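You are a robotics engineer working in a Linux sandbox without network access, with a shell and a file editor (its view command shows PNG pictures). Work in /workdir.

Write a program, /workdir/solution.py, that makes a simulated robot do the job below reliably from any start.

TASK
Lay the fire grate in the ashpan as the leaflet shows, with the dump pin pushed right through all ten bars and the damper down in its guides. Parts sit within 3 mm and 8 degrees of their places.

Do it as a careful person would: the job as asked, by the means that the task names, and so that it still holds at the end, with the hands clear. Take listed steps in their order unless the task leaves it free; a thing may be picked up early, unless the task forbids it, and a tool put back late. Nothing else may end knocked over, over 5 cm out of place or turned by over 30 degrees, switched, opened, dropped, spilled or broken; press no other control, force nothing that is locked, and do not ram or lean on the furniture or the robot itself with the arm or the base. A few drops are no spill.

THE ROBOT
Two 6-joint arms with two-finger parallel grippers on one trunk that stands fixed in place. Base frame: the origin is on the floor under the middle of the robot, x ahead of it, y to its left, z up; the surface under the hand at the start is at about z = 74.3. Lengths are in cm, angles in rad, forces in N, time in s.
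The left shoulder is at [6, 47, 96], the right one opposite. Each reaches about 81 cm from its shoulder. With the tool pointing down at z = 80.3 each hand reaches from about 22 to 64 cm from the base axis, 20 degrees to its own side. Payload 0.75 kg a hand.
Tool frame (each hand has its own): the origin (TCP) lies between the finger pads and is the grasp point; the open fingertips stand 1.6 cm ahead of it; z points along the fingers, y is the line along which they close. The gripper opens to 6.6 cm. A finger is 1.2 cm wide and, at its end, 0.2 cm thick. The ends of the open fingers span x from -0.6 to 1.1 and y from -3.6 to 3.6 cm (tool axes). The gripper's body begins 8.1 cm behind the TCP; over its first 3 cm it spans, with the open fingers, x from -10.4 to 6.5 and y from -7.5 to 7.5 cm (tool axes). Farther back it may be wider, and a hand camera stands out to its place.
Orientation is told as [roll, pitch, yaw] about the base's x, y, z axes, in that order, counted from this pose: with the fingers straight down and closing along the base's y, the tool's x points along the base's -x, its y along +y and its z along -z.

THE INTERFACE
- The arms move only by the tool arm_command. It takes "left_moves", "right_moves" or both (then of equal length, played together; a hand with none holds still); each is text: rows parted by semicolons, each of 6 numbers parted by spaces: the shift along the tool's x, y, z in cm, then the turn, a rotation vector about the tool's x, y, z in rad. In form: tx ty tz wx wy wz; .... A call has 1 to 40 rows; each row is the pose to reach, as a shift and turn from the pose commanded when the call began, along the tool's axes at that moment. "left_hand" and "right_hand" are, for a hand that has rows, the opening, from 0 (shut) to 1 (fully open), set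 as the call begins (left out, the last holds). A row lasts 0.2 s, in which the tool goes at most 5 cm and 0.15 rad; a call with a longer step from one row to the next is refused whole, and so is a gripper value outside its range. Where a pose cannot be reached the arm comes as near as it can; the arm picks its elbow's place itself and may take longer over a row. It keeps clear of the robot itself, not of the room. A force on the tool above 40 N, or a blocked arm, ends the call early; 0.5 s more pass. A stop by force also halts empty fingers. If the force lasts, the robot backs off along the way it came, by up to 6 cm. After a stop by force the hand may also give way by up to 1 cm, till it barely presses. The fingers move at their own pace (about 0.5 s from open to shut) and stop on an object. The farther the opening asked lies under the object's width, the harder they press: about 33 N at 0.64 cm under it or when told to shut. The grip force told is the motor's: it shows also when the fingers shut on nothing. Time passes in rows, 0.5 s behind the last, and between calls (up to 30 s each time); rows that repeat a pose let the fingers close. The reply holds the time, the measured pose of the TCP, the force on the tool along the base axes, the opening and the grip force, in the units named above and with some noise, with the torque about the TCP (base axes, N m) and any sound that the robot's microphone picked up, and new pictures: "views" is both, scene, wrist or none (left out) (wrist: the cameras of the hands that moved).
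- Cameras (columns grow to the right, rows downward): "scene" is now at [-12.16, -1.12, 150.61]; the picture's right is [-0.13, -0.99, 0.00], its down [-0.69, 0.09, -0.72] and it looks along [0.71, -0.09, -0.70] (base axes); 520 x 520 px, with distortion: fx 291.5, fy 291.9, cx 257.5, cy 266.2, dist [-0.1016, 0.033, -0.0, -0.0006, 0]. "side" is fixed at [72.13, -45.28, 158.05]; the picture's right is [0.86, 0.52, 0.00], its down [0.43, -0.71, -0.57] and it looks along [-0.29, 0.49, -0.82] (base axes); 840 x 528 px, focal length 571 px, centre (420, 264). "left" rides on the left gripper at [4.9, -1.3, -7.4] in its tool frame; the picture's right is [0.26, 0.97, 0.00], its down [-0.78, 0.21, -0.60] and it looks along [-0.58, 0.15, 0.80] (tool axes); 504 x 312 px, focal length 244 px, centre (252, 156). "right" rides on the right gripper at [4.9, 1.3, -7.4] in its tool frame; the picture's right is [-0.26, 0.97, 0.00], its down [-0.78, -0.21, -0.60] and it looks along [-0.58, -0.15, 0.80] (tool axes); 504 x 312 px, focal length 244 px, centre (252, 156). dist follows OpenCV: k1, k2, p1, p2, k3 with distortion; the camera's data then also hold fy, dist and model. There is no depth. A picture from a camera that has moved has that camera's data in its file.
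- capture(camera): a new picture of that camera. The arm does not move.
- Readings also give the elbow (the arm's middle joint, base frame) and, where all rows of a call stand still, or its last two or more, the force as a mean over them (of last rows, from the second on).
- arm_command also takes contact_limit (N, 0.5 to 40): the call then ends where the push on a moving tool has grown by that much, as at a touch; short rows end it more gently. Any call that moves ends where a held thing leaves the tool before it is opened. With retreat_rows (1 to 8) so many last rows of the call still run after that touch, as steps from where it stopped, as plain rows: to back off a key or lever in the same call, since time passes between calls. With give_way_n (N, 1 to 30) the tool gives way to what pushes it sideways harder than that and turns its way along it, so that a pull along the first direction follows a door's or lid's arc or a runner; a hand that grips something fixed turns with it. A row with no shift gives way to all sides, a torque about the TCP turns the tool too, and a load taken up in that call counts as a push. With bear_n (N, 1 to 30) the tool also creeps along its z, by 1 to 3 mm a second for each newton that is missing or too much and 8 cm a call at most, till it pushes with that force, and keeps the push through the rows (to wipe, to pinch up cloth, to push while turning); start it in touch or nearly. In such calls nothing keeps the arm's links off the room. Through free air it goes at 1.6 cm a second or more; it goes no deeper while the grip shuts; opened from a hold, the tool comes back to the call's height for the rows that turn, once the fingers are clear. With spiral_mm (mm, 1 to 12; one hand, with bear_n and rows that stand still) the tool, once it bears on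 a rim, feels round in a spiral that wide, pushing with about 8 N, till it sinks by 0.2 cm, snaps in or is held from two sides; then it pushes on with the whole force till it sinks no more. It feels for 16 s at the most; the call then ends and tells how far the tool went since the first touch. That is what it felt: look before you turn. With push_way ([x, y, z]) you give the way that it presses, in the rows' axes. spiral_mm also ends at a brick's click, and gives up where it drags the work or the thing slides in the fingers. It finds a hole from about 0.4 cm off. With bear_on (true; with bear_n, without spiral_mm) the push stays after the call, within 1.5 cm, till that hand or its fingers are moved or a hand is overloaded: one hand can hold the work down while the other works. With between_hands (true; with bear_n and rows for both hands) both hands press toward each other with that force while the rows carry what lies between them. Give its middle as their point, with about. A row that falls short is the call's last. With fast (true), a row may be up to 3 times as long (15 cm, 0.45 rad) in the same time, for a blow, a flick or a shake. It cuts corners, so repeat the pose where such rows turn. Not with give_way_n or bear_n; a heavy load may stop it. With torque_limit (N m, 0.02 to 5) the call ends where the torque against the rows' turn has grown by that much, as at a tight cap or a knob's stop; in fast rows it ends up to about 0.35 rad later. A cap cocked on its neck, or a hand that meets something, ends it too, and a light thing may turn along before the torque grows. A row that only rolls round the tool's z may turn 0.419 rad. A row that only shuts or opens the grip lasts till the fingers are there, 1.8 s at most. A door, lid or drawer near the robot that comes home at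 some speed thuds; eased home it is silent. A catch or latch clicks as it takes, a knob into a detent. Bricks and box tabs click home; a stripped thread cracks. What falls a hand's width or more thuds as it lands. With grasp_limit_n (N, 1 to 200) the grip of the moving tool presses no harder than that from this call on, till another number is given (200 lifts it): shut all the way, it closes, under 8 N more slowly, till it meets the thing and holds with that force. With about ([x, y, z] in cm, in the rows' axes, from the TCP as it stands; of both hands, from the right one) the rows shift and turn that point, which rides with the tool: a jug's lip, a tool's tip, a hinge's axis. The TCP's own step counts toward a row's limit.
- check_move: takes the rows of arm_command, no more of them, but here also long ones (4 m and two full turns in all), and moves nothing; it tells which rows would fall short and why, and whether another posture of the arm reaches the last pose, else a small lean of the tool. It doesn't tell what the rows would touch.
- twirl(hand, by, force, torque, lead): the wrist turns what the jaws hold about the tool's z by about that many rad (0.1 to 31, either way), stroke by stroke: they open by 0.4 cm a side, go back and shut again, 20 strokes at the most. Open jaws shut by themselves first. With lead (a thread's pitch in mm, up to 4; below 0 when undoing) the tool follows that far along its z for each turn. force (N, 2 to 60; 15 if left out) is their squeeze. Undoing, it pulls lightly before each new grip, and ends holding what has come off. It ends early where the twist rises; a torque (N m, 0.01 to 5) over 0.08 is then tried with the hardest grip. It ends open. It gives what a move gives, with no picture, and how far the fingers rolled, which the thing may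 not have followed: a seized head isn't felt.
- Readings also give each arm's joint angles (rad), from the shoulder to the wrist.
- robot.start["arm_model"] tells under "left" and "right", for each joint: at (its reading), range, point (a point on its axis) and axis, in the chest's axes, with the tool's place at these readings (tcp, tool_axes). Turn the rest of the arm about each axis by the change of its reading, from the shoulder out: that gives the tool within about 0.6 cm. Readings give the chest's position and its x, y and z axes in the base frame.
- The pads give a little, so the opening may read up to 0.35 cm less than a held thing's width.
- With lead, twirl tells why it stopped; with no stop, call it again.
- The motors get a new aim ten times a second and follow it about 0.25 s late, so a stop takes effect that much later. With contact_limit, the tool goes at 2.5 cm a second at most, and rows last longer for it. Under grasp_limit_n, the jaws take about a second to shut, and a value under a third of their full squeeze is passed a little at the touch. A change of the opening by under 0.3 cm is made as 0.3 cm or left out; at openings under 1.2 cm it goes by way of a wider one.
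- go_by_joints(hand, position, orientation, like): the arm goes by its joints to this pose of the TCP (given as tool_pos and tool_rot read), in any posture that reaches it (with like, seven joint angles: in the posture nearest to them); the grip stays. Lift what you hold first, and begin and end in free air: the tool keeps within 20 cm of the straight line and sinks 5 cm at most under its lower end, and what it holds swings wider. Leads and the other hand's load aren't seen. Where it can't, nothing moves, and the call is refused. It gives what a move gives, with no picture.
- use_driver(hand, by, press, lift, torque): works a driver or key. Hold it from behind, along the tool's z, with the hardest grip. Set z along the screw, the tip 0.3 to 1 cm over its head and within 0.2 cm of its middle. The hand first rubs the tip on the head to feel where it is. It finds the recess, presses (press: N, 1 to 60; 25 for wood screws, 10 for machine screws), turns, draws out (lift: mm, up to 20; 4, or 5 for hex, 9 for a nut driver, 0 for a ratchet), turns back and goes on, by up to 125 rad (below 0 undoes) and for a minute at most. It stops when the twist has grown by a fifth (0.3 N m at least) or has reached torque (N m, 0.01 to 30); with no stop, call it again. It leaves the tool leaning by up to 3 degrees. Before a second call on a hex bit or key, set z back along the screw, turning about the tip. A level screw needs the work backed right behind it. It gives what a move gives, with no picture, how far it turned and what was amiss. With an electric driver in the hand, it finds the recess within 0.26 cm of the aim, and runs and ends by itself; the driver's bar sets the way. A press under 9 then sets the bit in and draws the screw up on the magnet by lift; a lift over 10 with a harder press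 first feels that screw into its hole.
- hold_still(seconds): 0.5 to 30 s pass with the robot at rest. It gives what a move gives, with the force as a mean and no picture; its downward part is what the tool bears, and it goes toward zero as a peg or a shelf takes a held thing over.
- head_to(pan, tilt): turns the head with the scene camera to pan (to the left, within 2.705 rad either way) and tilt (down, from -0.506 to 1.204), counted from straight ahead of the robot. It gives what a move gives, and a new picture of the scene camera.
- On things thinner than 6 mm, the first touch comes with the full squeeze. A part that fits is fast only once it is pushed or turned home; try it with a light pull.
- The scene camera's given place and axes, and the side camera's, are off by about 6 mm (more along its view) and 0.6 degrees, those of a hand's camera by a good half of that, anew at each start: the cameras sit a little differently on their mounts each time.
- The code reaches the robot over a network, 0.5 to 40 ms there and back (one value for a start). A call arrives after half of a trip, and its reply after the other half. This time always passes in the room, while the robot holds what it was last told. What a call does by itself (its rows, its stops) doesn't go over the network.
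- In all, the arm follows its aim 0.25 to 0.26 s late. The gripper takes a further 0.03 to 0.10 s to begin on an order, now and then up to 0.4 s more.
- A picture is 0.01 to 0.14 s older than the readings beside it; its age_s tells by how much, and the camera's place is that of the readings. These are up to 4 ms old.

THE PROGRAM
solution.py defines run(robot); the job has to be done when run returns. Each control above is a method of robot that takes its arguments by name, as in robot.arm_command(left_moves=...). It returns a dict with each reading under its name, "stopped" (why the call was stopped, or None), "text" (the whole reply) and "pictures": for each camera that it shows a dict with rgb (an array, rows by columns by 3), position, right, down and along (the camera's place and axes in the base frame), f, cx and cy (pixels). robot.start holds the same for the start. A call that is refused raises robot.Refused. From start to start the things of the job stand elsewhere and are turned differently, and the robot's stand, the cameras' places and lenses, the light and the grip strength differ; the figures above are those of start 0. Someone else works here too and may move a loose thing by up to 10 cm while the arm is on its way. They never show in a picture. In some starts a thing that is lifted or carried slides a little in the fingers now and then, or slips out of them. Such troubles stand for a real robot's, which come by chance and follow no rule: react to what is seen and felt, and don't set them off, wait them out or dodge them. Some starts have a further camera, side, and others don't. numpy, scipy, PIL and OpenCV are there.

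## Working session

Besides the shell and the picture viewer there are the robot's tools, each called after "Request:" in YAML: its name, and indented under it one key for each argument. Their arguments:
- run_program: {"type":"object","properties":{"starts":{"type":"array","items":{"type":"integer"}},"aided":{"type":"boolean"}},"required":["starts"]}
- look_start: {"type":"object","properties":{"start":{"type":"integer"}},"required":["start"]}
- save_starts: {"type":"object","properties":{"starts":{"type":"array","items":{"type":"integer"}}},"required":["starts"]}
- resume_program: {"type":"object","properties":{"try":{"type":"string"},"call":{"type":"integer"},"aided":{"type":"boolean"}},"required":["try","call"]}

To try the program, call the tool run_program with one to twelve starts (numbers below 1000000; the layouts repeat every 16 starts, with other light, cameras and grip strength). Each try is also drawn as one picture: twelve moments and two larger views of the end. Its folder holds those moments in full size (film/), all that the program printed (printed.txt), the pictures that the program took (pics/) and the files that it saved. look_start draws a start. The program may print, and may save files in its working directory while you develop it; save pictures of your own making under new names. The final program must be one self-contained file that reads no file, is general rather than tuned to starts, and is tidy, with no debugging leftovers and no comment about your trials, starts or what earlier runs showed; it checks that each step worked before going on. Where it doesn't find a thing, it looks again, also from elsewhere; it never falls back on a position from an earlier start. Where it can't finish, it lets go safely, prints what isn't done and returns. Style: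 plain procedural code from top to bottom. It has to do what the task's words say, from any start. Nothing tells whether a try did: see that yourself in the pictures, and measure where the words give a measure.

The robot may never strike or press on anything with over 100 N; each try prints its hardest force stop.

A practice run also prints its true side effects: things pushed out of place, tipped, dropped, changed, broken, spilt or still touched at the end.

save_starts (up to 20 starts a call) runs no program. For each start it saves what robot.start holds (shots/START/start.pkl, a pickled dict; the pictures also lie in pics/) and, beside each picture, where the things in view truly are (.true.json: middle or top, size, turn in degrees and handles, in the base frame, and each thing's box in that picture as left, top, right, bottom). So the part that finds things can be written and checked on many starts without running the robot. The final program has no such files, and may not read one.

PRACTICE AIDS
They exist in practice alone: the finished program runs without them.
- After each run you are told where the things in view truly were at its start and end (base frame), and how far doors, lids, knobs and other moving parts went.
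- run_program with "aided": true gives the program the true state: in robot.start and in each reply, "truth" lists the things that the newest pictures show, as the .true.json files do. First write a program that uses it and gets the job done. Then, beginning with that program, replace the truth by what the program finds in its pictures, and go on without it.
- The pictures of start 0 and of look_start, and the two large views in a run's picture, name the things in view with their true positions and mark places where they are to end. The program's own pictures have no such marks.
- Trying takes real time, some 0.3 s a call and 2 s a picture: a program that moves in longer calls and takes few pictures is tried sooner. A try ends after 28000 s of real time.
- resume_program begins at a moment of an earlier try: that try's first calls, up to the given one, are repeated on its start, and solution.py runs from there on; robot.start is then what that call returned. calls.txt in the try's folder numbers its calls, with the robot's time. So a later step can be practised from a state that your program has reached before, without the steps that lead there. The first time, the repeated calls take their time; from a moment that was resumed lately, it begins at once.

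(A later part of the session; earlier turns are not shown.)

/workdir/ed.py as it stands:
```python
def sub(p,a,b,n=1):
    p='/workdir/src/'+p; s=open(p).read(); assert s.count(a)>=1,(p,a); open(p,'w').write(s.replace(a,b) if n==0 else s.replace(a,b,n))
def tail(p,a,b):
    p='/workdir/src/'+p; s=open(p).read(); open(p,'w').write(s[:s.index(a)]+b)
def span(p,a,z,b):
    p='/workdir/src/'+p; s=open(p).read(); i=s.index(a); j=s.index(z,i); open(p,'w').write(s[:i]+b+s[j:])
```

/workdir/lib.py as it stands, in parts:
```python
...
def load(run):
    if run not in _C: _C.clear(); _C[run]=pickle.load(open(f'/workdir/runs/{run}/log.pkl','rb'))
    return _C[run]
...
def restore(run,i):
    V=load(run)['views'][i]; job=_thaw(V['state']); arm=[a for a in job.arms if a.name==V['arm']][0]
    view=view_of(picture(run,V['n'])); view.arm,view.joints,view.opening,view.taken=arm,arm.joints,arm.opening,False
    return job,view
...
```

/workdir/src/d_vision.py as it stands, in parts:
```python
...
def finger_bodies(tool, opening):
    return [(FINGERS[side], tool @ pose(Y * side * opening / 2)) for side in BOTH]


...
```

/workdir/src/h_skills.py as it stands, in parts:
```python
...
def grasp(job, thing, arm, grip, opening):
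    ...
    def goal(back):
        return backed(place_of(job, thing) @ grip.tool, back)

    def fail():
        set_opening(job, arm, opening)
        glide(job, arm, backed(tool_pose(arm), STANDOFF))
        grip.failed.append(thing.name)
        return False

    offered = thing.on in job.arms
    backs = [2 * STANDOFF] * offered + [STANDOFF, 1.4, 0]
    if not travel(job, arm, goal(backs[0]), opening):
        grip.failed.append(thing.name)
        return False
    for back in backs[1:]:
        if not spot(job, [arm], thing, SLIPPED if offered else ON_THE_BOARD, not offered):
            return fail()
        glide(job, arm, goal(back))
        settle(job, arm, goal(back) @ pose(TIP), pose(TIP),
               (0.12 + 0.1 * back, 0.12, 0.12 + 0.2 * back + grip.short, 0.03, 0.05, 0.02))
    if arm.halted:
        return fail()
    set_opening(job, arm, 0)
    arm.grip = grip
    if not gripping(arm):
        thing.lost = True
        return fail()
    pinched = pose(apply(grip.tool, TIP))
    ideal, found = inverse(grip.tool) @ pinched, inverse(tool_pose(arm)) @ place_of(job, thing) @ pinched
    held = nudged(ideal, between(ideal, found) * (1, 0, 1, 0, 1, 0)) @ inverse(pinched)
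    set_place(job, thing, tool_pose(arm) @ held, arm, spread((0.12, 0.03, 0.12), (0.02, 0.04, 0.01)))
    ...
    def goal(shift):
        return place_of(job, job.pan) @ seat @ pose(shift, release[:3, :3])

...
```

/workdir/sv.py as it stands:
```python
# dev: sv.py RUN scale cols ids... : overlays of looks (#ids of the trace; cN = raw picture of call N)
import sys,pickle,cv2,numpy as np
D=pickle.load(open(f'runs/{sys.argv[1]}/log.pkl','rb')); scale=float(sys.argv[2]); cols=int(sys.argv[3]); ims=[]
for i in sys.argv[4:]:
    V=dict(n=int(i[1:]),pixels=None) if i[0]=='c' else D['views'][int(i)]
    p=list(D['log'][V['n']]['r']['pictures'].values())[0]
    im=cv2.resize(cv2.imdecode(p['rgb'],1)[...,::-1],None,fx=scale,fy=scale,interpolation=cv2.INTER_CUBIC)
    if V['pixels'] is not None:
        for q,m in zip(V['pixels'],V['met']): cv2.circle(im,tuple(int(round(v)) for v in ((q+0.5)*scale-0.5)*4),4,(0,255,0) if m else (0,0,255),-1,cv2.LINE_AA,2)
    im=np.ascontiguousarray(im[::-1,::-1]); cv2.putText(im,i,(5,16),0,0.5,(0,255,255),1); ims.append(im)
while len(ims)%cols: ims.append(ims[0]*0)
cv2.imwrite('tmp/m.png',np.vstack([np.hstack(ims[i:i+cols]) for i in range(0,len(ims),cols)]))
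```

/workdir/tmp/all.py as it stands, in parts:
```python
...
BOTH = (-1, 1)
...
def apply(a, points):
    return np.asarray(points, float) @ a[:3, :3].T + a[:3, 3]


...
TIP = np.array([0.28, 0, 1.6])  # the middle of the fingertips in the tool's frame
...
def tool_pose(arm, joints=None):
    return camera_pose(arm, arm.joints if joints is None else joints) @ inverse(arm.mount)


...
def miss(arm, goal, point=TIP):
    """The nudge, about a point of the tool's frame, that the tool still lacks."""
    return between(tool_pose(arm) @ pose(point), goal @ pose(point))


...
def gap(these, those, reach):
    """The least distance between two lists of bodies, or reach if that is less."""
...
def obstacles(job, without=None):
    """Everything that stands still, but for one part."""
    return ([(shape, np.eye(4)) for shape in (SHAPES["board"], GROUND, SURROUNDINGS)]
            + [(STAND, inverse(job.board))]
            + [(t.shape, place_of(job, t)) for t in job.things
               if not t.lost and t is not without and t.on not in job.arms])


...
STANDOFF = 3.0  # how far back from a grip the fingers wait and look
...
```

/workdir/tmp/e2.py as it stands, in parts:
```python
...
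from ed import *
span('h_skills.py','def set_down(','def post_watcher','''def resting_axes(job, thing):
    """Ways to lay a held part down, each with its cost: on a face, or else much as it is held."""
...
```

View /workdir/tmp/m.png

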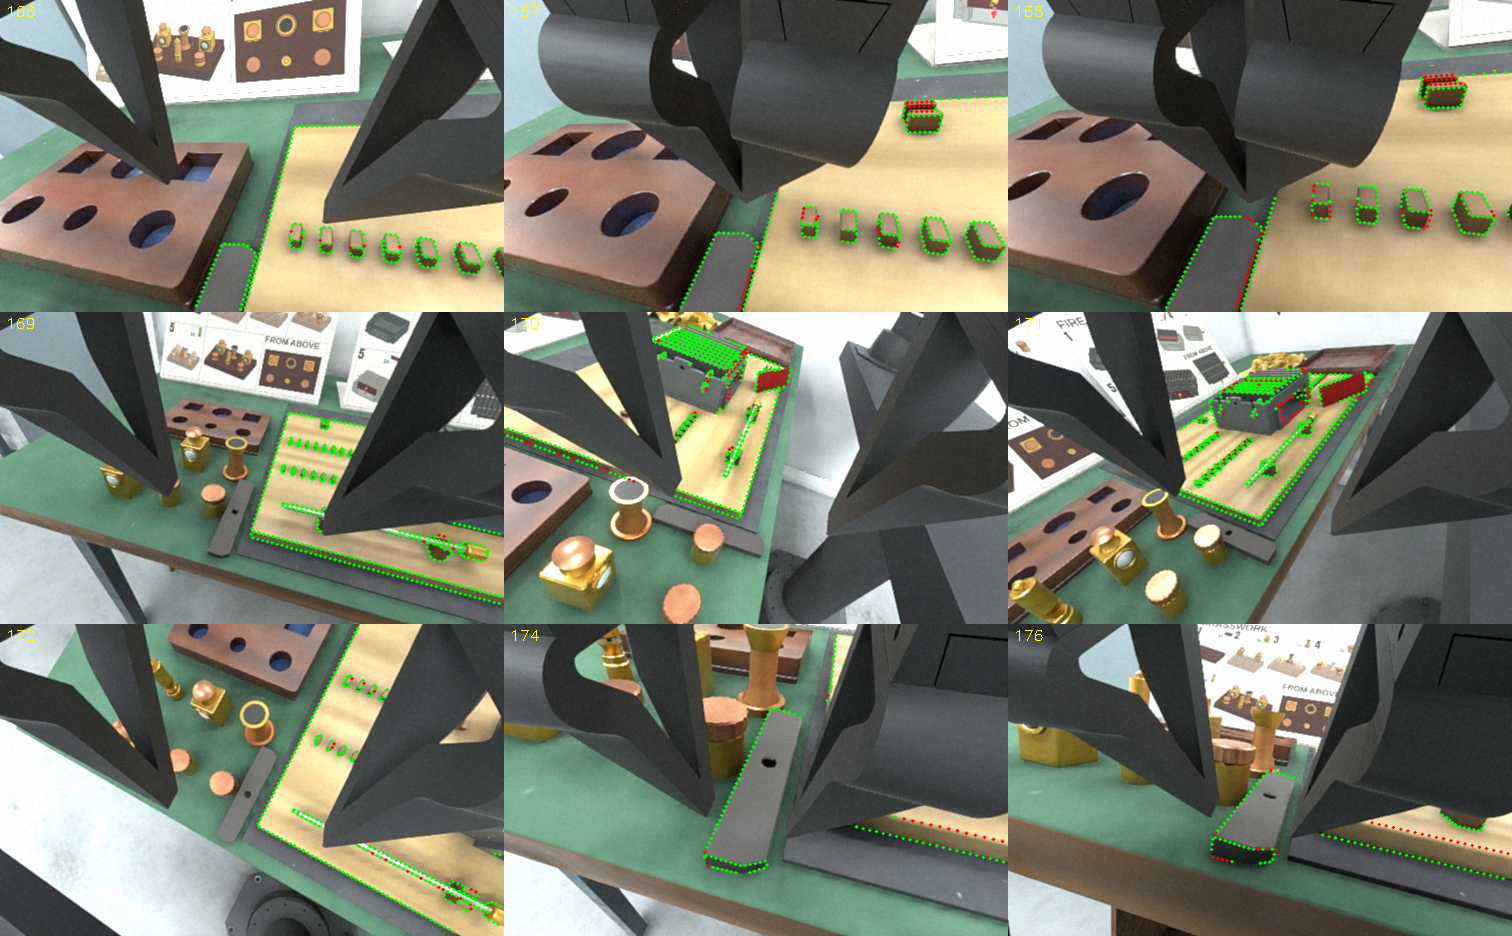

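```bash
cd /workdir; python - <<'EOF'
from lib import *
D=load('022_start3')
for n in list(range(387,396))+[402,404,406,407,415,416,418,419,420]:
    r=D['log'][n]['r']
    if 'left_wrist_force' in r: print(n,r['left_wrist_force'],r['left_ft_torque'],r['left_tool_pos'],r['left_tool_rot'],r['left_opening'],r['left_finger_force'])
for n in (369,380,382,384,386,391,405):
    print(n,[(x['name'][:6],x['centre'],x['yaw'],x['tilt']) for x in D['log'][n]['r'].get('truth',[]) if x['centre'][1]>20])
job,view=restore('022_start3',174); arm=job.arms[1]
M=[m for m in D['moves'] if 'grasp' in m['where']]
for m in M[-200:]:
    T=tool_pose(arm,m['j1'])
    if T[1,3]>27 and T[2,3]<1.2:
        print(m['where'][-12:],[apply(T,TIP+Y*s*1.7).round(2) for s in BOTH],T[:3,2].round(2), (m['c1']-m['j1'])*1e3)
EOF
```

```text
387 [-1.5, 0.7, 6.6] [0.39, 0.23, 0.01] [33.3, 24.76, 78.63] [0.016, -0.178, -0.044] 3.39 0.0
389 [1.4, -3.5, 6.6] [0.33, 0.31, 0.09] [33.89, 25.0, 77.15] [0.009, -0.185, -0.045] 3.39 0.0
390 [1.1, -1.4, 6.2] [0.37, 0.27, 0.11] [33.71, 24.96, 76.68] [0.012, -0.18, -0.047] 3.39 0.1
392 [-17.7, 11.0, 23.3] [-0.27, 0.38, -0.16] [33.93, 24.66, 75.94] [0.01, -0.185, -0.057] 3.28 0.1
393 [-19.4, 8.5, 31.7] [-0.17, 0.71, -0.24] [33.95, 24.66, 75.94] [0.012, -0.185, -0.059] 3.28 0.1
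394 [-2.9, 2.7, 2.0] [-0.45, -0.21, -0.14] [33.91, 24.7, 75.96] [0.014, -0.183, -0.061] 3.36 0.1
395 [-2.8, 3.1, -1.2] [-0.36, -0.27, -0.12] [33.91, 24.7, 75.97] [0.014, -0.183, -0.061] 3.39 0.1
402 [2.2, -4.7, 4.2] [-0.05, 0.19, 0.03] [31.5, 24.78, 77.93] [0.03, -0.688, -0.063] 3.39 0.1
404 [-6.2, 8.7, 6.2] [0.16, -0.41, 0.08] [32.53, 24.7, 76.97] [0.04, -0.683, -0.06] 3.39 0.1
406 [-3.3, 3.1, 4.2] [-0.28, 0.43, -0.31] [33.08, 24.66, 76.23] [0.028, -0.686, -0.047] 3.33 0.0
407 [-2.2, 2.7, 2.9] [-0.12, 0.13, -0.13] [33.08, 24.67, 76.23] [0.028, -0.686, -0.047] 3.33 0.0
415 [-7.8, 7.5, 6.6] [0.39, -0.14, 0.23] [33.17, 25.01, 76.99] [0.032, -0.431, -0.049] 3.39 0.0
416 [-5.7, 10.0, 4.2] [-0.08, -0.01, -0.09] [33.24, 24.88, 77.05] [0.026, -0.431, -0.042] 3.39 0.1
418 [-17.4, 11.5, 20.1] [0.14, 0.14, 0.08] [33.65, 24.62, 76.18] [0.033, -0.442, -0.066] 3.28 0.0
419 [-19.1, 15.2, 24.2] [-0.33, 0.36, -0.52] [33.67, 24.6, 76.16] [0.031, -0.444, -0.061] 3.25 0.1
420 [-3.2, 4.1, 4.6] [-0.52, 0.28, -0.34] [33.67, 24.62, 76.17] [0.033, -0.44, -0.061] 3.33 0.0
369 [('fire b', [48.3, 23.4, 74.6], 90.0, 99), ('safety', [45.5, 26.5, 76.9], -90.0, 0), ('carryi', [57.0, 34.5, 75.2], -90.0, 0)]
380 [('fire b', [37.7, 24.8, 74.4], -90.0, 88), ('grease', [37.5, 27.5, 75.8], -91.0, 0)]
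382 [('fire b', [37.7, 24.8, 74.4], -90.0, 88), ('grease', [37.5, 33.5, 75.8], -90.0, 0), ('engine', [37.3, 40.0, 77.3], -90.0, 0)]
384 [('fire b', [37.7, 24.8, 74.4], -90.0, 88), ('grease', [37.5, 33.5, 75.8], -90.0, 0), ('grease', [37.5, 27.5, 75.8], -91.0, 0)]
386 [('fire b', [37.7, 24.8, 74.4], -90.0, 88), ('grease', [37.5, 27.5, 75.8], -91.0, 0), ('safety', [45.4, 27.2, 76.9], -97.0, 0)]
391 [('fire b', [37.7, 24.8, 74.4], -90.0, 88), ('grease', [37.5, 27.5, 75.8], -91.0, 0), ('grease', [37.5, 33.5, 75.8], -90.0, 0)]
405 [('fire b', [37.7, 24.8, 74.4], -90.0, 88), ('grease', [37.5, 27.5, 75.8], -91.0, 0), ('grease', [37.5, 33.5, 75.8], -90.0, 0)]
/grasp/glide [array([-17.25,  27.79,  -1.08]), array([-17.24,  31.19,  -1.12])] [ 0.18 -0.01 -0.98] [ -5.82   11.566 -11.779 -15.864 -16.211  16.291]
grasp/settle [array([-17.24,  27.79,  -1.09]), array([-17.22,  31.19,  -1.12])] [ 0.18 -0.01 -0.98] [-11.444  20.927 -10.397 -13.948 -18.27   20.611]
grasp/settle [array([-17.28,  27.83,  -1.07]), array([-17.26,  31.23,  -1.09])] [ 0.18 -0.01 -0.98] [ -9.444   7.491  -4.779 -12.864 -14.27   17.111]
p/fail/glide [array([-17.28,  27.83,  -1.06]), array([-17.26,  31.23,  -1.08])] [ 0.18 -0.01 -0.98] [ -9.444   7.796  -4.784 -13.058 -14.557  17.325]
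/grasp/glide [array([-17.55,  28.06,  -0.8 ]), array([-17.61,  31.46,  -0.84])] [ 0.62  0.   -0.78] [ -0.351 -12.625  -3.312  -6.471   2.319   4.881]
grasp/settle [array([-17.55,  28.06,  -0.8 ]), array([-17.61,  31.46,  -0.84])] [ 0.62  0.   -0.78] [ -0.351 -12.625  -3.312  -6.471   2.319   4.881]
p/fail/glide [array([-17.55,  28.07,  -0.8 ]), array([-17.61,  31.47,  -0.84])] [ 0.62  0.   -0.78] [ -0.146 -12.529  -3.617  -5.939   2.328   4.482]
/grasp/glide [array([-17.33,  27.83,  -0.9 ]), array([-17.31,  31.23,  -0.9 ])] [ 0.42 -0.   -0.91] [ -5.536   6.259 -10.046 -20.827  -8.448  23.724]
grasp/settle [array([-17.3 ,  27.81,  -0.92]), array([-17.3 ,  31.21,  -0.93])] [ 0.42 -0.   -0.91] [-10.937  13.473  -9.7   -13.991  -9.189  19.249]
grasp/settle [array([-17.3 ,  27.83,  -0.91]), array([-17.3 ,  31.23,  -0.91])] [ 0.42  0.   -0.91] [ -8.937   0.12   -3.046 -16.991  -5.189  15.749]
p/fail/glide [array([-17.31,  27.84,  -0.9 ]), array([-17.31,  31.24,  -0.9 ])] [ 0.42  0.   -0.91] [ -8.976   0.696  -3.601 -17.061  -5.212  15.786]
grasp/settle [array([-17.58,  27.95,  -0.44]), array([-17.64,  31.35,  -0.45])] [ 0.41  0.   -0.91] [ 1.675 -5.179 -5.369 -9.047  1.308 10.123]
/grasp/glide [array([-17.24,  27.89,  -0.92]), array([-17.23,  31.29,  -0.91])] [ 0.42  0.   -0.91] [ -5.128   8.593  -7.438 -27.745  -8.299  31.814]
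grasp/settle [array([-17.22,  27.85,  -0.93]), array([-17.23,  31.25,  -0.94])] [ 0.42 -0.   -0.91] [ -6.785  16.753  -8.748 -15.387  -5.38   21.915]
grasp/settle [array([-17.23,  27.9 ,  -0.91]), array([-17.24,  31.3 ,  -0.91])] [ 0.42  0.   -0.91] [ -4.785   3.382  -1.748 -18.387  -4.299  18.415]
p/fail/glide [array([-17.24,  27.91,  -0.91]), array([-17.25,  31.31,  -0.9 ])] [ 0.42  0.   -0.91] [ -5.376   3.657  -1.698 -20.468  -5.731  21.738]
/grasp/glide [array([-18.36,  28.14,  -0.5 ]), array([-18.35,  31.54,  -0.46])] [ 0.62  0.01 -0.78] [ -4.271  -5.862 -12.972  11.831  -0.669 -11.732]
grasp/settle [array([-17.98,  28.02,  -0.34]), array([-18.  ,  31.42,  -0.33])] [ 0.63  0.01 -0.78] [-2.993 -5.107 -7.862  0.542 -0.851 -2.873]
/grasp/glide [array([-17.33,  27.83,  -0.82]), array([-17.34,  31.23,  -0.81])] [ 0.63  0.   -0.78] [-10.858  13.261 -15.156 -19.679  -0.154  17.016]
grasp/settle [array([-17.32,  27.85,  -0.82]), array([-17.36,  31.25,  -0.83])] [ 0.63  0.01 -0.78] [ -8.858  -0.036  -8.156 -16.679   3.846  13.516]
p/fail/glide [array([-17.32,  27.86,  -0.81]), array([-17.36,  31.26,  -0.82])] [ 0.63  0.01 -0.78] [ -8.657   0.451  -8.522 -16.646   3.926  13.709]
/grasp/glide [array([-17.27,  28.02,  -0.94]), array([-17.27,  31.42,  -0.91])] [ 0.42  0.01 -0.91] [ -4.122  12.297 -14.959 -21.075  -3.696  29.161]
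grasp/settle [array([-17.26,  28.06,  -0.92]), array([-17.27,  31.46,  -0.89])] [ 0.42  0.01 -0.91] [ -2.122  -1.024  -7.959 -18.075   0.304  25.661]
p/fail/glide [array([-17.27,  28.06,  -0.92]), array([-17.28,  31.46,  -0.88])] [ 0.42  0.01 -0.91] [ -1.262  -0.66   -6.061 -31.554  -0.18   39.88 ]
/grasp/glide [array([-18.19,  27.91,  -0.42]), array([-18.24,  31.31,  -0.4 ])] [ 0.62  0.01 -0.79] [ 4.504 -6.071 -3.772 -5.645  2.311  9.084]
grasp/settle [array([-18.02,  27.97,  -0.43]), array([-18.04,  31.37,  -0.39])] [ 0.62  0.01 -0.78] [ 2.958 -7.276 -2.402 -2.688  3.052  3.77 ]
/grasp/glide [array([-17.74,  27.78,  -0.8 ]), array([-17.75,  31.18,  -0.79])] [ 0.63  0.   -0.78] [  4.958 -18.927   3.228   0.312   6.311   7.27 ]
grasp/settle [array([-17.74,  27.78,  -0.8 ]), array([-17.75,  31.18,  -0.79])] [ 0.63  0.   -0.78] [  4.958 -18.927   3.228   0.312   6.311   7.27 ]
p/fail/glide [array([-17.74,  27.78,  -0.8 ]), array([-17.74,  31.18,  -0.79])] [ 0.63  0.   -0.78] [  4.746 -19.202   2.58    3.36    5.457   4.792]
/grasp/glide [array([-17.29,  27.9 ,  -0.92]), array([-17.29,  31.3 ,  -0.89])] [ 0.42  0.01 -0.91] [ -6.265  20.112 -19.915 -29.044  -5.01   36.282]
grasp/settle [array([-17.23,  27.9 ,  -0.9 ]), array([-17.24,  31.3 ,  -0.87])] [ 0.42  0.01 -0.91] [ -4.265   6.797 -12.915 -26.044  -1.01   32.782]
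p/fail/glide [array([-17.24,  27.9 ,  -0.9 ]), array([-17.25,  31.3 ,  -0.87])] [ 0.42  0.01 -0.91] [ -3.546   7.143 -12.299 -33.103  -0.226  38.606]
/grasp/glide [array([-17.56,  28.05,  -0.81]), array([-17.6 ,  31.45,  -0.77])] [ 0.63  0.02 -0.78] [  3.255 -17.624  -0.472   4.712   4.781   1.476]
grasp/settle [array([-17.56,  28.05,  -0.81]), array([-17.6 ,  31.45,  -0.77])] [ 0.63  0.02 -0.78] [  3.255 -17.624  -0.472   4.712   4.781   1.476]
p/fail/glide [array([-17.56,  28.06,  -0.8 ]), array([-17.6 ,  31.46,  -0.76])] [ 0.63  0.02 -0.78] [  3.454 -17.136  -0.84    4.74    4.858   1.673]
/grasp/glide [array([-17.28,  28.  ,  -0.9 ]), array([-17.28,  31.4 ,  -0.85])] [ 0.42  0.01 -0.91] [ -7.854  14.566 -16.464 -14.817  -5.08   20.031]
grasp/settle [array([-17.26,  27.97,  -0.91]), array([-17.29,  31.37,  -0.87])] [ 0.42  0.01 -0.91] [ -8.511  21.508 -15.21  -22.595  -6.194  25.991]
grasp/settle [array([-17.27,  28.  ,  -0.89]), array([-17.28,  31.4 ,  -0.84])] [ 0.42  0.01 -0.91] [ -6.511   8.183  -9.464 -19.595  -2.194  22.491]
p/fail/glide [array([-17.26,  28.01,  -0.89]), array([-17.29,  31.41,  -0.84])] [ 0.42  0.02 -0.91] [ -6.646   8.084  -9.231 -20.979  -3.076  21.896]
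/grasp/glide [array([-18.23,  28.24,  -0.66]), array([-18.28,  31.64,  -0.58])] [ 0.62  0.03 -0.78] [  0.304  -6.231 -10.373  11.476  -2.093 -10.56 ]
grasp/settle [array([-18.02,  28.13,  -0.62]), array([-18.04,  31.53,  -0.56])] [ 0.62  0.02 -0.78] [ 2.975 -6.323 -9.04   5.345  2.413 -2.368]
/grasp/glide [array([-17.66,  27.97,  -0.79]), array([-17.68,  31.37,  -0.74])] [ 0.63  0.01 -0.78] [  4.975 -18.94   -3.373   8.345   1.907  -5.868]
grasp/settle [array([-17.66,  27.97,  -0.79]), array([-17.68,  31.37,  -0.74])] [ 0.63  0.01 -0.78] [  4.975 -18.94   -3.373   8.345   1.907  -5.868]
p/fail/glide [array([-17.66,  27.97,  -0.79]), array([-17.68,  31.37,  -0.74])] [ 0.63  0.01 -0.78] [  4.975 -18.94   -3.373   8.345   1.907  -5.868]
/grasp/glide [array([-17.4 ,  27.88,  -0.9 ]), array([-17.39,  31.28,  -0.83])] [ 0.42  0.02 -0.91] [ -2.215 -16.966  -5.882   6.726   2.102 -10.941]
grasp/settle [array([-17.4 ,  27.88,  -0.9 ]), array([-17.39,  31.28,  -0.83])] [ 0.42  0.02 -0.91] [ -2.215 -16.966  -5.882   6.726   2.102 -10.941]
p/fail/glide [array([-17.4 ,  27.9 ,  -0.91]), array([-17.39,  31.3 ,  -0.83])] [ 0.42  0.02 -0.91] [ -2.254 -17.173  -4.891   0.767   0.208  -5.134]
/grasp/glide [array([-17.62,  27.9 ,  -0.8 ]), array([-17.64,  31.3 ,  -0.76])] [ 0.63  0.01 -0.78] [  2.909 -12.894  -3.53    2.533   5.052   2.288]
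grasp/settle [array([-17.62,  27.9 ,  -0.8 ]), array([-17.64,  31.3 ,  -0.76])] [ 0.63  0.01 -0.78] [  2.909 -12.894  -3.53    2.533   5.052   2.288]
p/fail/glide [array([-17.61,  27.91,  -0.79]), array([-17.64,  31.31,  -0.74])] [ 0.63  0.02 -0.78] [  2.272 -12.854  -2.68   -2.544   4.052   6.5  ]
grasp/settle [array([-17.52,  28.15,  -0.43]), array([-17.53,  31.55,  -0.34])] [ 0.41  0.03 -0.91] [-0.051 -6.098 -9.617  9.706  2.587 -7.489]
/grasp/glide [array([-17.43,  28.03,  -0.91]), array([-17.43,  31.43,  -0.83])] [ 0.42  0.02 -0.91] [  1.949 -17.509  -5.29    6.706   3.221  -3.989]
grasp/settle [array([-17.43,  28.03,  -0.91]), array([-17.43,  31.43,  -0.83])] [ 0.42  0.02 -0.91] [  1.949 -17.509  -5.29    6.706   3.221  -3.989]
p/fail/glide [array([-17.43,  28.03,  -0.91]), array([-17.43,  31.43,  -0.83])] [ 0.42  0.02 -0.91] [  2.826 -17.332  -4.375  -0.32    3.719   3.801]
/grasp/glide [array([-18.  ,  28.18,  -0.37]), array([-18.02,  31.58,  -0.27])] [ 0.62  0.02 -0.78] [ 1.188 -2.218 -9.969 -1.998 -2.645  6.843]
/grasp/glide [array([-17.65,  28.08,  -0.8 ]), array([-17.68,  31.48,  -0.74])] [ 0.63  0.02 -0.78] [  3.188 -15.118  -2.969   1.002   1.355   3.343]
grasp/settle [array([-17.65,  28.08,  -0.8 ]), array([-17.68,  31.48,  -0.74])] [ 0.63  0.02 -0.78] [  3.188 -15.118  -2.969   1.002   1.355   3.343]
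p/fail/glide [array([-17.66,  28.11,  -0.79]), array([-17.68,  31.51,  -0.72])] [ 0.63  0.02 -0.78] [  2.807 -14.865  -4.098   2.787   0.232   1.022]
/grasp/glide [array([-17.85,  28.02,  -0.47]), array([-17.86,  31.42,  -0.38])] [ 0.41  0.02 -0.91] [ -5.533  -1.756 -13.728   4.833  -4.794  -3.321]
/grasp/glide [array([-17.58,  28.01,  -0.9 ]), array([-17.57,  31.41,  -0.82])] [ 0.42  0.02 -0.91] [ -3.533 -14.819  -6.728   7.833  -0.794  -6.821]
grasp/settle [array([-17.58,  28.01,  -0.9 ]), array([-17.57,  31.41,  -0.82])] [ 0.42  0.02 -0.91] [ -3.533 -14.819  -6.728   7.833  -0.794  -6.821]
p/fail/glide [array([-17.58,  28.01,  -0.9 ]), array([-17.57,  31.41,  -0.82])] [ 0.42  0.02 -0.91] [ -3.533 -14.819  -6.728   7.833  -0.794  -6.821]
/grasp/glide [array([-18.09,  28.07,  -0.5 ]), array([-18.13,  31.47,  -0.4 ])] [ 0.62  0.03 -0.78] [-0.564 -4.52  -6.263 -9.11  -3.868  9.439]
/grasp/glide [array([-17.68,  27.86,  -0.78]), array([-17.71,  31.26,  -0.71])] [ 0.63  0.02 -0.78] [  1.436 -17.371   0.737  -6.11    0.132   5.939]
grasp/settle [array([-17.68,  27.86,  -0.78]), array([-17.71,  31.26,  -0.71])] [ 0.63  0.02 -0.78] [  1.436 -17.371   0.737  -6.11    0.132   5.939]
p/fail/glide [array([-17.68,  27.87,  -0.78]), array([-17.71,  31.27,  -0.71])] [ 0.63  0.02 -0.78] [  1.631 -17.273   0.427  -5.601   0.153   5.55 ]
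/grasp/glide [array([-17.23,  27.92,  -0.89]), array([-17.24,  31.32,  -0.81])] [ 0.43  0.02 -0.9 ] [  0.045 -10.313  -6.092 -19.219  -2.04   18.826]
grasp/settle [array([-17.23,  27.92,  -0.89]), array([-17.24,  31.32,  -0.81])] [ 0.43  0.02 -0.9 ] [  0.045 -10.313  -6.092 -19.219  -2.04   18.826]
p/fail/glide [array([-17.23,  27.92,  -0.89]), array([-17.24,  31.32,  -0.81])] [ 0.43  0.02 -0.9 ] [  0.045 -10.313  -6.092 -19.219  -2.04   18.826]
/grasp/glide [array([-17.67,  27.95,  -0.8 ]), array([-17.71,  31.35,  -0.72])] [ 0.63  0.03 -0.78] [ -0.611 -15.718   2.758 -11.494   4.239   7.839]
grasp/settle [array([-17.67,  27.95,  -0.8 ]), array([-17.71,  31.35,  -0.72])] [ 0.63  0.03 -0.78] [ -0.611 -15.718   2.758 -11.494   4.239   7.839]
p/fail/glide [array([-17.68,  27.96,  -0.79]), array([-17.72,  31.36,  -0.71])] [ 0.63  0.03 -0.78] [ -0.966 -15.298   2.602 -13.265   3.897   8.409]
```

```bash
cd /workdir; python - <<'EOF'
from ed import *
sub('h_skills.py','''    offered = thing.on in job.arms
    backs = [2 * STANDOFF] * offered + [STANDOFF, 1.4, 0]
''','''    offered, around = thing.on in job.arms, obstacles(job, thing)
    rest = 0.1 * sum(gap(finger_bodies(goal(back), opening), around, 0) < 0
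                     for back in np.arange(0.1, grip.short + 0.01, 0.1))
    backs = [2 * STANDOFF] * offered + [STANDOFF, 1.4, rest]
''')
sub('h_skills.py','''               (0.12 + 0.1 * back, 0.12, 0.12 + 0.2 * back + grip.short, 0.03, 0.05, 0.02))
    if arm.halted:
        return fail()
''','''               (0.12 + 0.1 * back, 0.12 + grip.short / 3, 0.12 + 0.2 * back + grip.short / 3,
                0.03, 0.05, 0.02))
    if arm.halted and np.linalg.norm(miss(arm, goal(rest))[:3]) > 0.4:
        return fail()
    arm.halted = False
''')
EOF
n=$(grep -n "MARK search pin" runs/022_start14/trace.txt | cut -d: -f1); sed -n "$((n-32)),$((n))p" runs/022_start14/trace.txt | cut -c1-190; n=$(grep -n "MARK search bar" runs/022_start2/trace.txt | cut -d: -f1); sed -n "$((n-9)),$((n))p" runs/022_start2/trace.txt | cut -c1-190
```

```text
385 r push_pin/steer/glide 5 tip [  0.13 -17.07   5.11] miss [0.08 0.   0.01] [-1  2 -4 -2  3  1] o 1.48 t 621.6 
387 lr lay/push_pin/watched LOOK 386 #196  [ 0.01 -0.07  0.  ] [ 0.01  0.01 -0.01] 0:60/106 3:64/74 4:69/115 5:59/104 6:61/100 7:67/93 8:83/24 13:76/50 14:89/28
387       moved pan 0 to [ 0.056  0.077 -0.093 -0.006 -0.    -0.007] truth-est [0.02 0.4  0.09]
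387       moved bar 3 to [ 0.045 -0.725  5.699  0.001  0.017  3.136] truth-est [0.16 0.32 0.1 ]
387       moved bar 4 to [-0.035 -2.282  5.667 -0.017 -0.002 -0.011] truth-est [0.04 0.28 0.13]
387       moved bar 5 to [ 0.02  -3.968  5.668 -0.015 -0.001 -0.007] truth-est [0.18 0.27 0.13]
387       moved bar 6 to [ 0.08  -5.625  5.672 -0.012 -0.    -0.015] truth-est [0.12 0.33 0.13]
387       moved bar 7 to [-0.03  -7.287  5.692  0.011 -0.    -0.007] truth-est [0.23 0.29 0.11]
387       moved bar 8 to [-0.031  0.973  5.692  0.014 -0.001 -0.006] truth-est [0.03 0.33 0.11]
387       held pin 13 at [-0.093 -7.353  5.794  0.016 -0.263  0.006] change [-0.019 -0.01  -0.027  0.    -0.003  0.001] truth-est [-0.41 -0.05  1.71]
388 r push_pin/steer/glide 5 tip [  0.23 -14.96   5.15] miss [-0.03  0.06  0.02] [ 2  0  0 -2 -1 -3] o 1.48 t 624.4 
390 lr lay/push_pin/watched LOOK 389 #198  [ 0.01 -0.03  0.  ] [-0.01  0.03 -0.08] 0:68/111 3:89/75 4:90/114 5:90/105 6:89/99 7:89/91 10:88/27 11:58/24 13:73/45 14:87/32
390       moved bar 3 to [ 0.051 -0.619  5.707  0.002  0.023  3.137] truth-est [0.15 0.22 0.09]
390       moved bar 4 to [-0.028 -2.209  5.691 -0.022 -0.    -0.008] truth-est [0.03 0.21 0.11]
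390       moved bar 5 to [ 0.03  -3.886  5.703 -0.019  0.001 -0.005] truth-est [0.17 0.19 0.1 ]
390       moved bar 6 to [ 0.096 -5.542  5.711 -0.017  0.002 -0.013] truth-est [0.1  0.24 0.09]
390       moved bar 7 to [-0.014 -7.207  5.737  0.007  0.002 -0.005] truth-est [0.21 0.21 0.06]
390       moved bar 10 to [ 0.052  4.357  5.663  0.009  0.    -0.006] truth-est [0.15 0.24 0.14]
390       moved bar 11 to [ 0.046  6.076  5.643 -0.008  0.002 -0.003] truth-est [0.05 0.22 0.16]
390       held pin 13 at [ 0.053 -5.208  5.694  0.007 -0.259  0.001] change [-0.008 -0.01  -0.027  0.    -0.001  0.001] truth-est [-0.65 -0.19  2.51]
391 r push_pin/steer/glide 5 tip [  0.36 -12.8    5.36] miss [-0.14  0.05 -0.12] [ 3  1  3 -1 -3  5] o 1.48 t 627.3 
393 lr lay/push_pin/watched LOOK 392 #200  [-0. -0.  0.] [-0.    0.04 -0.04] 0:56/154 3:93/72 4:90/114 5:90/104 6:90/96 7:88/89 8:87/32 9:90/32 10:87/32 11:90/30 12:84/25 13:78/38 14:96/28
393       held pin 13 at [ 0.075 -3.042  5.918  0.004 -0.263  0.012] change [-0.008 -0.003 -0.026  0.    -0.002  0.   ] truth-est [-0.77 -0.36  3.08]
394 r push_pin/steer/glide 5 tip [  0.46 -10.88   5.26] miss [-0.25  0.28 -0.01] [ 6  0  1  4 -1  2] o 1.48 t 630.3 
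396 lr lay/push_pin/watched LOOK 395 #202  [-0.  0.  0.] [ 0.    0.01 -0.02] 0:53/175 3:82/75 4:80/112 5:85/103 6:88/95 7:87/88 8:83/31 9:81/33 10:81/33 11:75/32 12:81/27 !13:23/26 14:92/28
396       held pin 13 at [ 0.203 -1.147  5.788 -0.    -0.264  0.011] change [-0.    -0.001  0.002  0.     0.     0.   ] truth-est [-1.4  -1.45  5.21]
397 r push_pin/steer/glide 4 tip [ 0.53 -9.54  4.99] miss [-0.34  0.53  0.26] [ 9 -2 -6  8  7 -7] o 1.48 t 633.2 
399 r lay/push_pin/let_go open 2.23 -> 2.26 force 0.1
400 r push_pin/let_go/glide 5 tip [ -0.52 -10.04   7.7 ] miss [ 0.32 -0.47  0.09] [-10  -2  -2  -4   8   1] o 2.26 t 638.4 
401 r look_at/travel/go_to 16 tip [ -4.21 -10.52  11.82] miss [ 0.18 -0.09 -0.06] [-2  2 -1 -5 -2  2] o 6.55 t 642.7 
404 lr lay/push_pin/spot LOOK 403 #204  [ 0.01  0.02 -0.  ] [ 0.02  0.01 -0.1 ] 0:62/186 1:66/30 3:96/86 4:94/135 5:91/134 6:92/160 7:85/142 8:97/43 9:100/30 !13:13/23 14:88/27
404 lr lay/push_pin/spot LOOK 403 #206  [ 0.01  0.02 -0.  ] [ 0.02  0.03 -0.11] 0:57/176 1:62/29 3:96/87 4:94/136 5:91/134 6:92/159 7:82/141 8:100/43 9:100/30 !13:42/28 14:88/27
404 MARK search pin 13 cpu 171
117 r lay/grasp/spot LOOK 117 #65  [ 0.04  0.02 -0.02] 0:75/92 1:89/75 2:77/59 3:72/88 4:100/67 5:100/77 6:100/75 7:100/47
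118 r lay/grasp/glide 3 tip [ -0.29 -12.85   2.69] miss [0.04 0.04 0.12] [ 0 -3  1 -1 -1  7] o 1.56 t 247.7 
119 r lay/grasp/spot LOOK 119 #66  [0.   0.   0.01] 0:62/87 1:89/55 2:70/85 3:60/102 4:98/69 5:100/79 6:100/55 7:100/31
120 r lay/grasp/glide 3 tip [  0.08 -12.76   1.54] miss [-0.09 -0.05 -0.12] [ -1   2   0   6   2 -11] o 1.56 t 249.7 
121 r assemble/lay/grasp open 0 -> 0.87 force 30.1
122 EVENT arm_command stopped in row 7 (right hand): the held thing left the tool; the commanded pose is now the measured one None
122 r lay/lift/glide 7 tip [  0.03 -12.68   4.92] miss [ 0.2  -0.06  0.65] [  0 -12  -2  -9   7   3] o 0.0 t 253.6 ('STOP', [])
123 r take_stock/free_arm/glide 11 tip [ -0.08 -12.86   9.38] miss [0.1  0.18 0.54] [  0 -10  -1   3  -3  -6] o 0.0 t 256.7 
124 r free_arm/park/go_to 16 tip [-19.52 -34.88  25.51] miss [ 0.17 -0.19 -0.54] [-9 31 -4 -2  7 -2] o 0.0 t 260.9 
126 MARK search bar 3 cpu 67
```

```bash
cd /workdir; n=$(grep -n "MARK search pin" runs/022_start14/trace.txt | cut -d: -f1); sed -n "$((n-75)),$((n-33))p" runs/022_start14/trace.txt | grep -v "moved bar" | cut -c1-200; python sv.py 022_start14 1.5 2 188 189 190 191 192 194
```

```text
342 r push_pin/steer/settle 1 tip [ -0.13 -30.88   5.28] miss [-0.07 -0.03 -0.  ] [ 0 -1  2 -2  1  7] o 1.48 t 579.7 
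344 lr push_pin/holding/spot LOOK 343 #174  [-0.01  0.02  0.  ] [ 0.01  0.02 -0.  ] 0:92/85 3:98/55 4:96/78 5:95/74 6:96/66 7:100/54 13:96/66 14:95/23
344       held pin 13 at [ -0.14  -21.115   5.709  -0.01   -0.26   -0.012] change [ 0.022 -0.016  0.03   0.001  0.005  0.001] truth-est [ 0.14  0.21 -0.31]
345 r push_pin/steer/glide 2 tip [  0.04 -30.25   5.27] miss [-0.09  0.05 -0.02] [ 2 -1  3  1 -1 -4] o 1.48 t 581.9 
346 r push_pin/steer/settle 1 tip [  0.24 -30.19   5.32] miss [-0.2  -0.06 -0.04] [ 0 -2  2 -8  6  2] o 1.48 t 583.0 
347 r push_pin/steer/settle 1 tip [  0.07 -30.12   5.29] miss [-0.02 -0.08 -0.03] [-4  1 -1  4  5 -5] o 1.48 t 584.2 
349 lr push_pin/holding/spot LOOK 348 #176  [ 0.01 -0.01  0.  ] [ 0.    0.01 -0.  ] 0:87/78 3:97/46 4:95/80 5:96/75 6:96/66 7:91/58 13:97/67 14:82/23
349       held pin 13 at [ -0.05  -20.356   5.782  -0.003  -0.266  -0.002] change [-0.018 -0.001  0.013 -0.     0.    -0.   ] truth-est [ 0.05  0.26 -0.28]
350 r push_pin/steer/glide 1 tip [ -0.25 -30.09   5.19] miss [ 0.19 -0.13  0.07] [-2 -1 -1 -3 -6  3] o 1.48 t 585.9 
351 r push_pin/steer/settle 1 tip [ -0.17 -30.35   5.19] miss [ 0.03  0.   -0.  ] [ 0  1 -2 -4  1  8] o 1.48 t 587.0 
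352 r push_pin/steer/settle 1 tip [ -0.22 -30.33   5.2 ] miss [ 0.04 -0.02 -0.01] [  1   1  -3 -11   1  14] o 1.48 t 588.2 
353 r push_pin/steer/settle 1 tip [ -0.39 -30.44   5.14] miss [0.16 0.05 0.03] [ -1   1   0  15  -6 -21] o 1.48 t 589.3 
354 r push_pin/steer/settle 1 tip [ -0.17 -30.11   5.25] miss [-0.07 -0.08 -0.06] [ 0  0  0 -9  2  7] o 1.48 t 590.5 
355 r push_pin/steer/settle 1 tip [ -0.2  -30.18   5.25] miss [ 0.02  0.03 -0.01] [ 0  1  0  5 -1 -4] o 1.48 t 591.6 
357 lr watched/holding/spot LOOK 356 #178  [-0.    0.01  0.  ] [0.01 0.03 0.02] 0:93/77 3:97/44 4:95/81 5:96/75 6:96/66 7:90/61 13:95/69 14:95/21
357       held pin 13 at [ -0.189 -20.381   5.752  -0.004  -0.262  -0.013] change [-0.008 -0.001  0.018 -0.     0.001  0.   ] truth-est [ 0.09  0.18 -0.25]
358 r push_pin/steer/glide 5 tip [  0.23 -29.41   5.  ] miss [-0.28  1.45  0.27] [30 -1 -5 19 -1  0] o 1.48 t 594.4 
359 r push_pin/steer/glide 2 tip [  0.19 -30.11   5.51] miss [ 0.03 -0.1   0.06] [-2 -3  2 -1 -2 -9] o 1.48 t 595.8 
361 lr watched/holding/spot LOOK 360 #180  [-0.01  0.01  0.  ] [-0.01  0.01  0.  ] 0:72/76 !3:11/44 !4:4/81 !5:10/76 !6:8/80 !7:27/62 13:77/71 14:95/22
361       held pin 13 at [  0.027 -20.327   5.938  -0.009  -0.256   0.003] change [-0.002  0.019 -0.038 -0.001 -0.004 -0.002] truth-est [-0.13  0.23 -0.04]
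362 r push_pin/steer/glide 5 tip [  0.53 -29.37   5.36] miss [-0.32  1.48  0.19] [30  2 -8 16  3 16] o 1.48 t 598.5 
363 r push_pin/steer/glide 3 tip [ -0.46 -30.2    5.32] miss [-0.04  0.04 -0.09] [ 2  2  2  2 -4  6] o 1.48 t 600.0 
365 lr watched/holding/spot LOOK 364 #182  [-0.01  0.    0.  ] [-0.   -0.   -0.01] 0:70/81 !3:11/44 !4:1/81 !5:8/75 !6:4/67 !7:28/66 13:74/70 14:90/22
365       held pin 13 at [ -0.412 -20.442   5.859   0.001  -0.264  -0.019] change [-0.005  0.015 -0.044 -0.001 -0.005 -0.001] truth-est [-0.19  0.14  0.24]
366 r push_pin/steer/glide 5 tip [ -0.3  -29.3    4.91] miss [-0.13  1.31  0.32] [ 25   1 -13  13   7  10] o 1.48 t 602.8 
367 r push_pin/steer/glide 3 tip [  0.17 -30.08   4.97] miss [ 0.1  -0.01  0.04] [ 0  0 -3 -3  0  1] o 1.48 t 604.4 
369 lr watched/holding/spot LOOK 368 #184  [ 0.  0. -0.] [ 0.01  0.01 -0.  ] 0:68/86 !3:11/44 !4:3/81 !5:9/75 !6:7/67 !7:25/63 13:76/69 14:96/29
369       held pin 13 at [ -0.045 -20.341   5.61    0.015  -0.259   0.008] change [ 0.008  0.022 -0.025 -0.001 -0.002 -0.002] truth-est [-0.25  0.14  0.59]
370 r push_pin/steer/glide 5 tip [  0.33 -27.9    5.1 ] miss [-0.06  0.03 -0.06] [  2   2  -3 -13   5   9] o 1.48 t 607.2 
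372 lr lay/push_pin/watched LOOK 371 #186  [-0.  0. -0.] [-0.    0.01 -0.02] 0:60/91 !3:11/44 !4:7/81 !5:9/76 !6:9/83 !7:29/74 13:80/70 14:96/29
372       held pin 13 at [  0.135 -18.173   5.776   0.019  -0.266   0.002] change [ 0.     0.015 -0.029 -0.001 -0.002 -0.001] truth-est [-0.23  0.17  0.62]
373 r push_pin/steer/glide 5 tip [  0.3  -25.75   5.03] miss [-0.04  0.05  0.03] [ 0 -1  1  3  1 -3] o 1.48 t 610.0 
375 lr lay/push_pin/watched LOOK 374 #188  [-0.  0. -0.] [0.01 0.   0.  ] 0:62/88 !3:11/45 !4:4/82 !5:6/98 !6:12/96 !7:25/86 13:87/65 14:93/29
375       held pin 13 at [  0.101 -16.024   5.688   0.015  -0.263   0.004] change [-0.01  -0.017 -0.038  0.    -0.003  0.002] truth-est [-0.2   0.12  0.81]
376 r push_pin/steer/glide 5 tip [  0.31 -23.63   5.18] miss [-0.06  0.09 -0.1 ] [ 0  2  1 12 -1 -6] o 1.48 t 612.8 
378 lr lay/push_pin/watched LOOK 377 #190  [-0.01 -0.    0.  ] [-0.01 -0.02 -0.02] 0:57/82 !3:8/50 !4:9/107 !5:15/103 !6:26/99 !7:23/88 13:81/60 14:93/29
378       held pin 13 at [  0.056 -13.94    5.794   0.012  -0.265   0.009] change [ 0.    -0.021 -0.037  0.001 -0.002  0.002] truth-est [-0.26  0.14  0.91]
379 r push_pin/steer/glide 5 tip [  0.13 -21.43   5.09] miss [ 0.11 -0.02  0.01] [ 0  1 -1 -3 -4 -1] o 1.48 t 615.7 
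381 lr lay/push_pin/watched LOOK 380 #192  [ 0.  0. -0.] [-0.   -0.01 -0.01] 0:50/95 !3:8/58 !4:16/111 !5:37/104 6:50/102 !7:41/89 13:78/52 14:89/29
381       held pin 13 at [ -0.081 -11.743   5.799   0.018  -0.257   0.004] change [-0.008 -0.013 -0.037  0.    -0.003  0.001] truth-est [-0.22  0.14  1.1 ]
382 r push_pin/steer/glide 5 tip [  0.29 -19.25   5.09] miss [-0.07  0.01  0.03] [ 1 -3  6  3 -7  1] o 1.48 t 618.7 
384 lr lay/push_pin/watched LOOK 383 #194  [ 0.   -0.03  0.  ] [-0.01 -0.02 -0.01] 0:56/105 !3:29/72 4:52/114 5:63/105 6:64/101 !7:43/94 13:75/54 14:89/28
384       held pin 13 at [ 0.024 -9.565  5.736  0.013 -0.26   0.01 ] change [-0.005 -0.011 -0.025  0.    -0.002  0.001] truth-est [-0.32  0.06  1.36]
```

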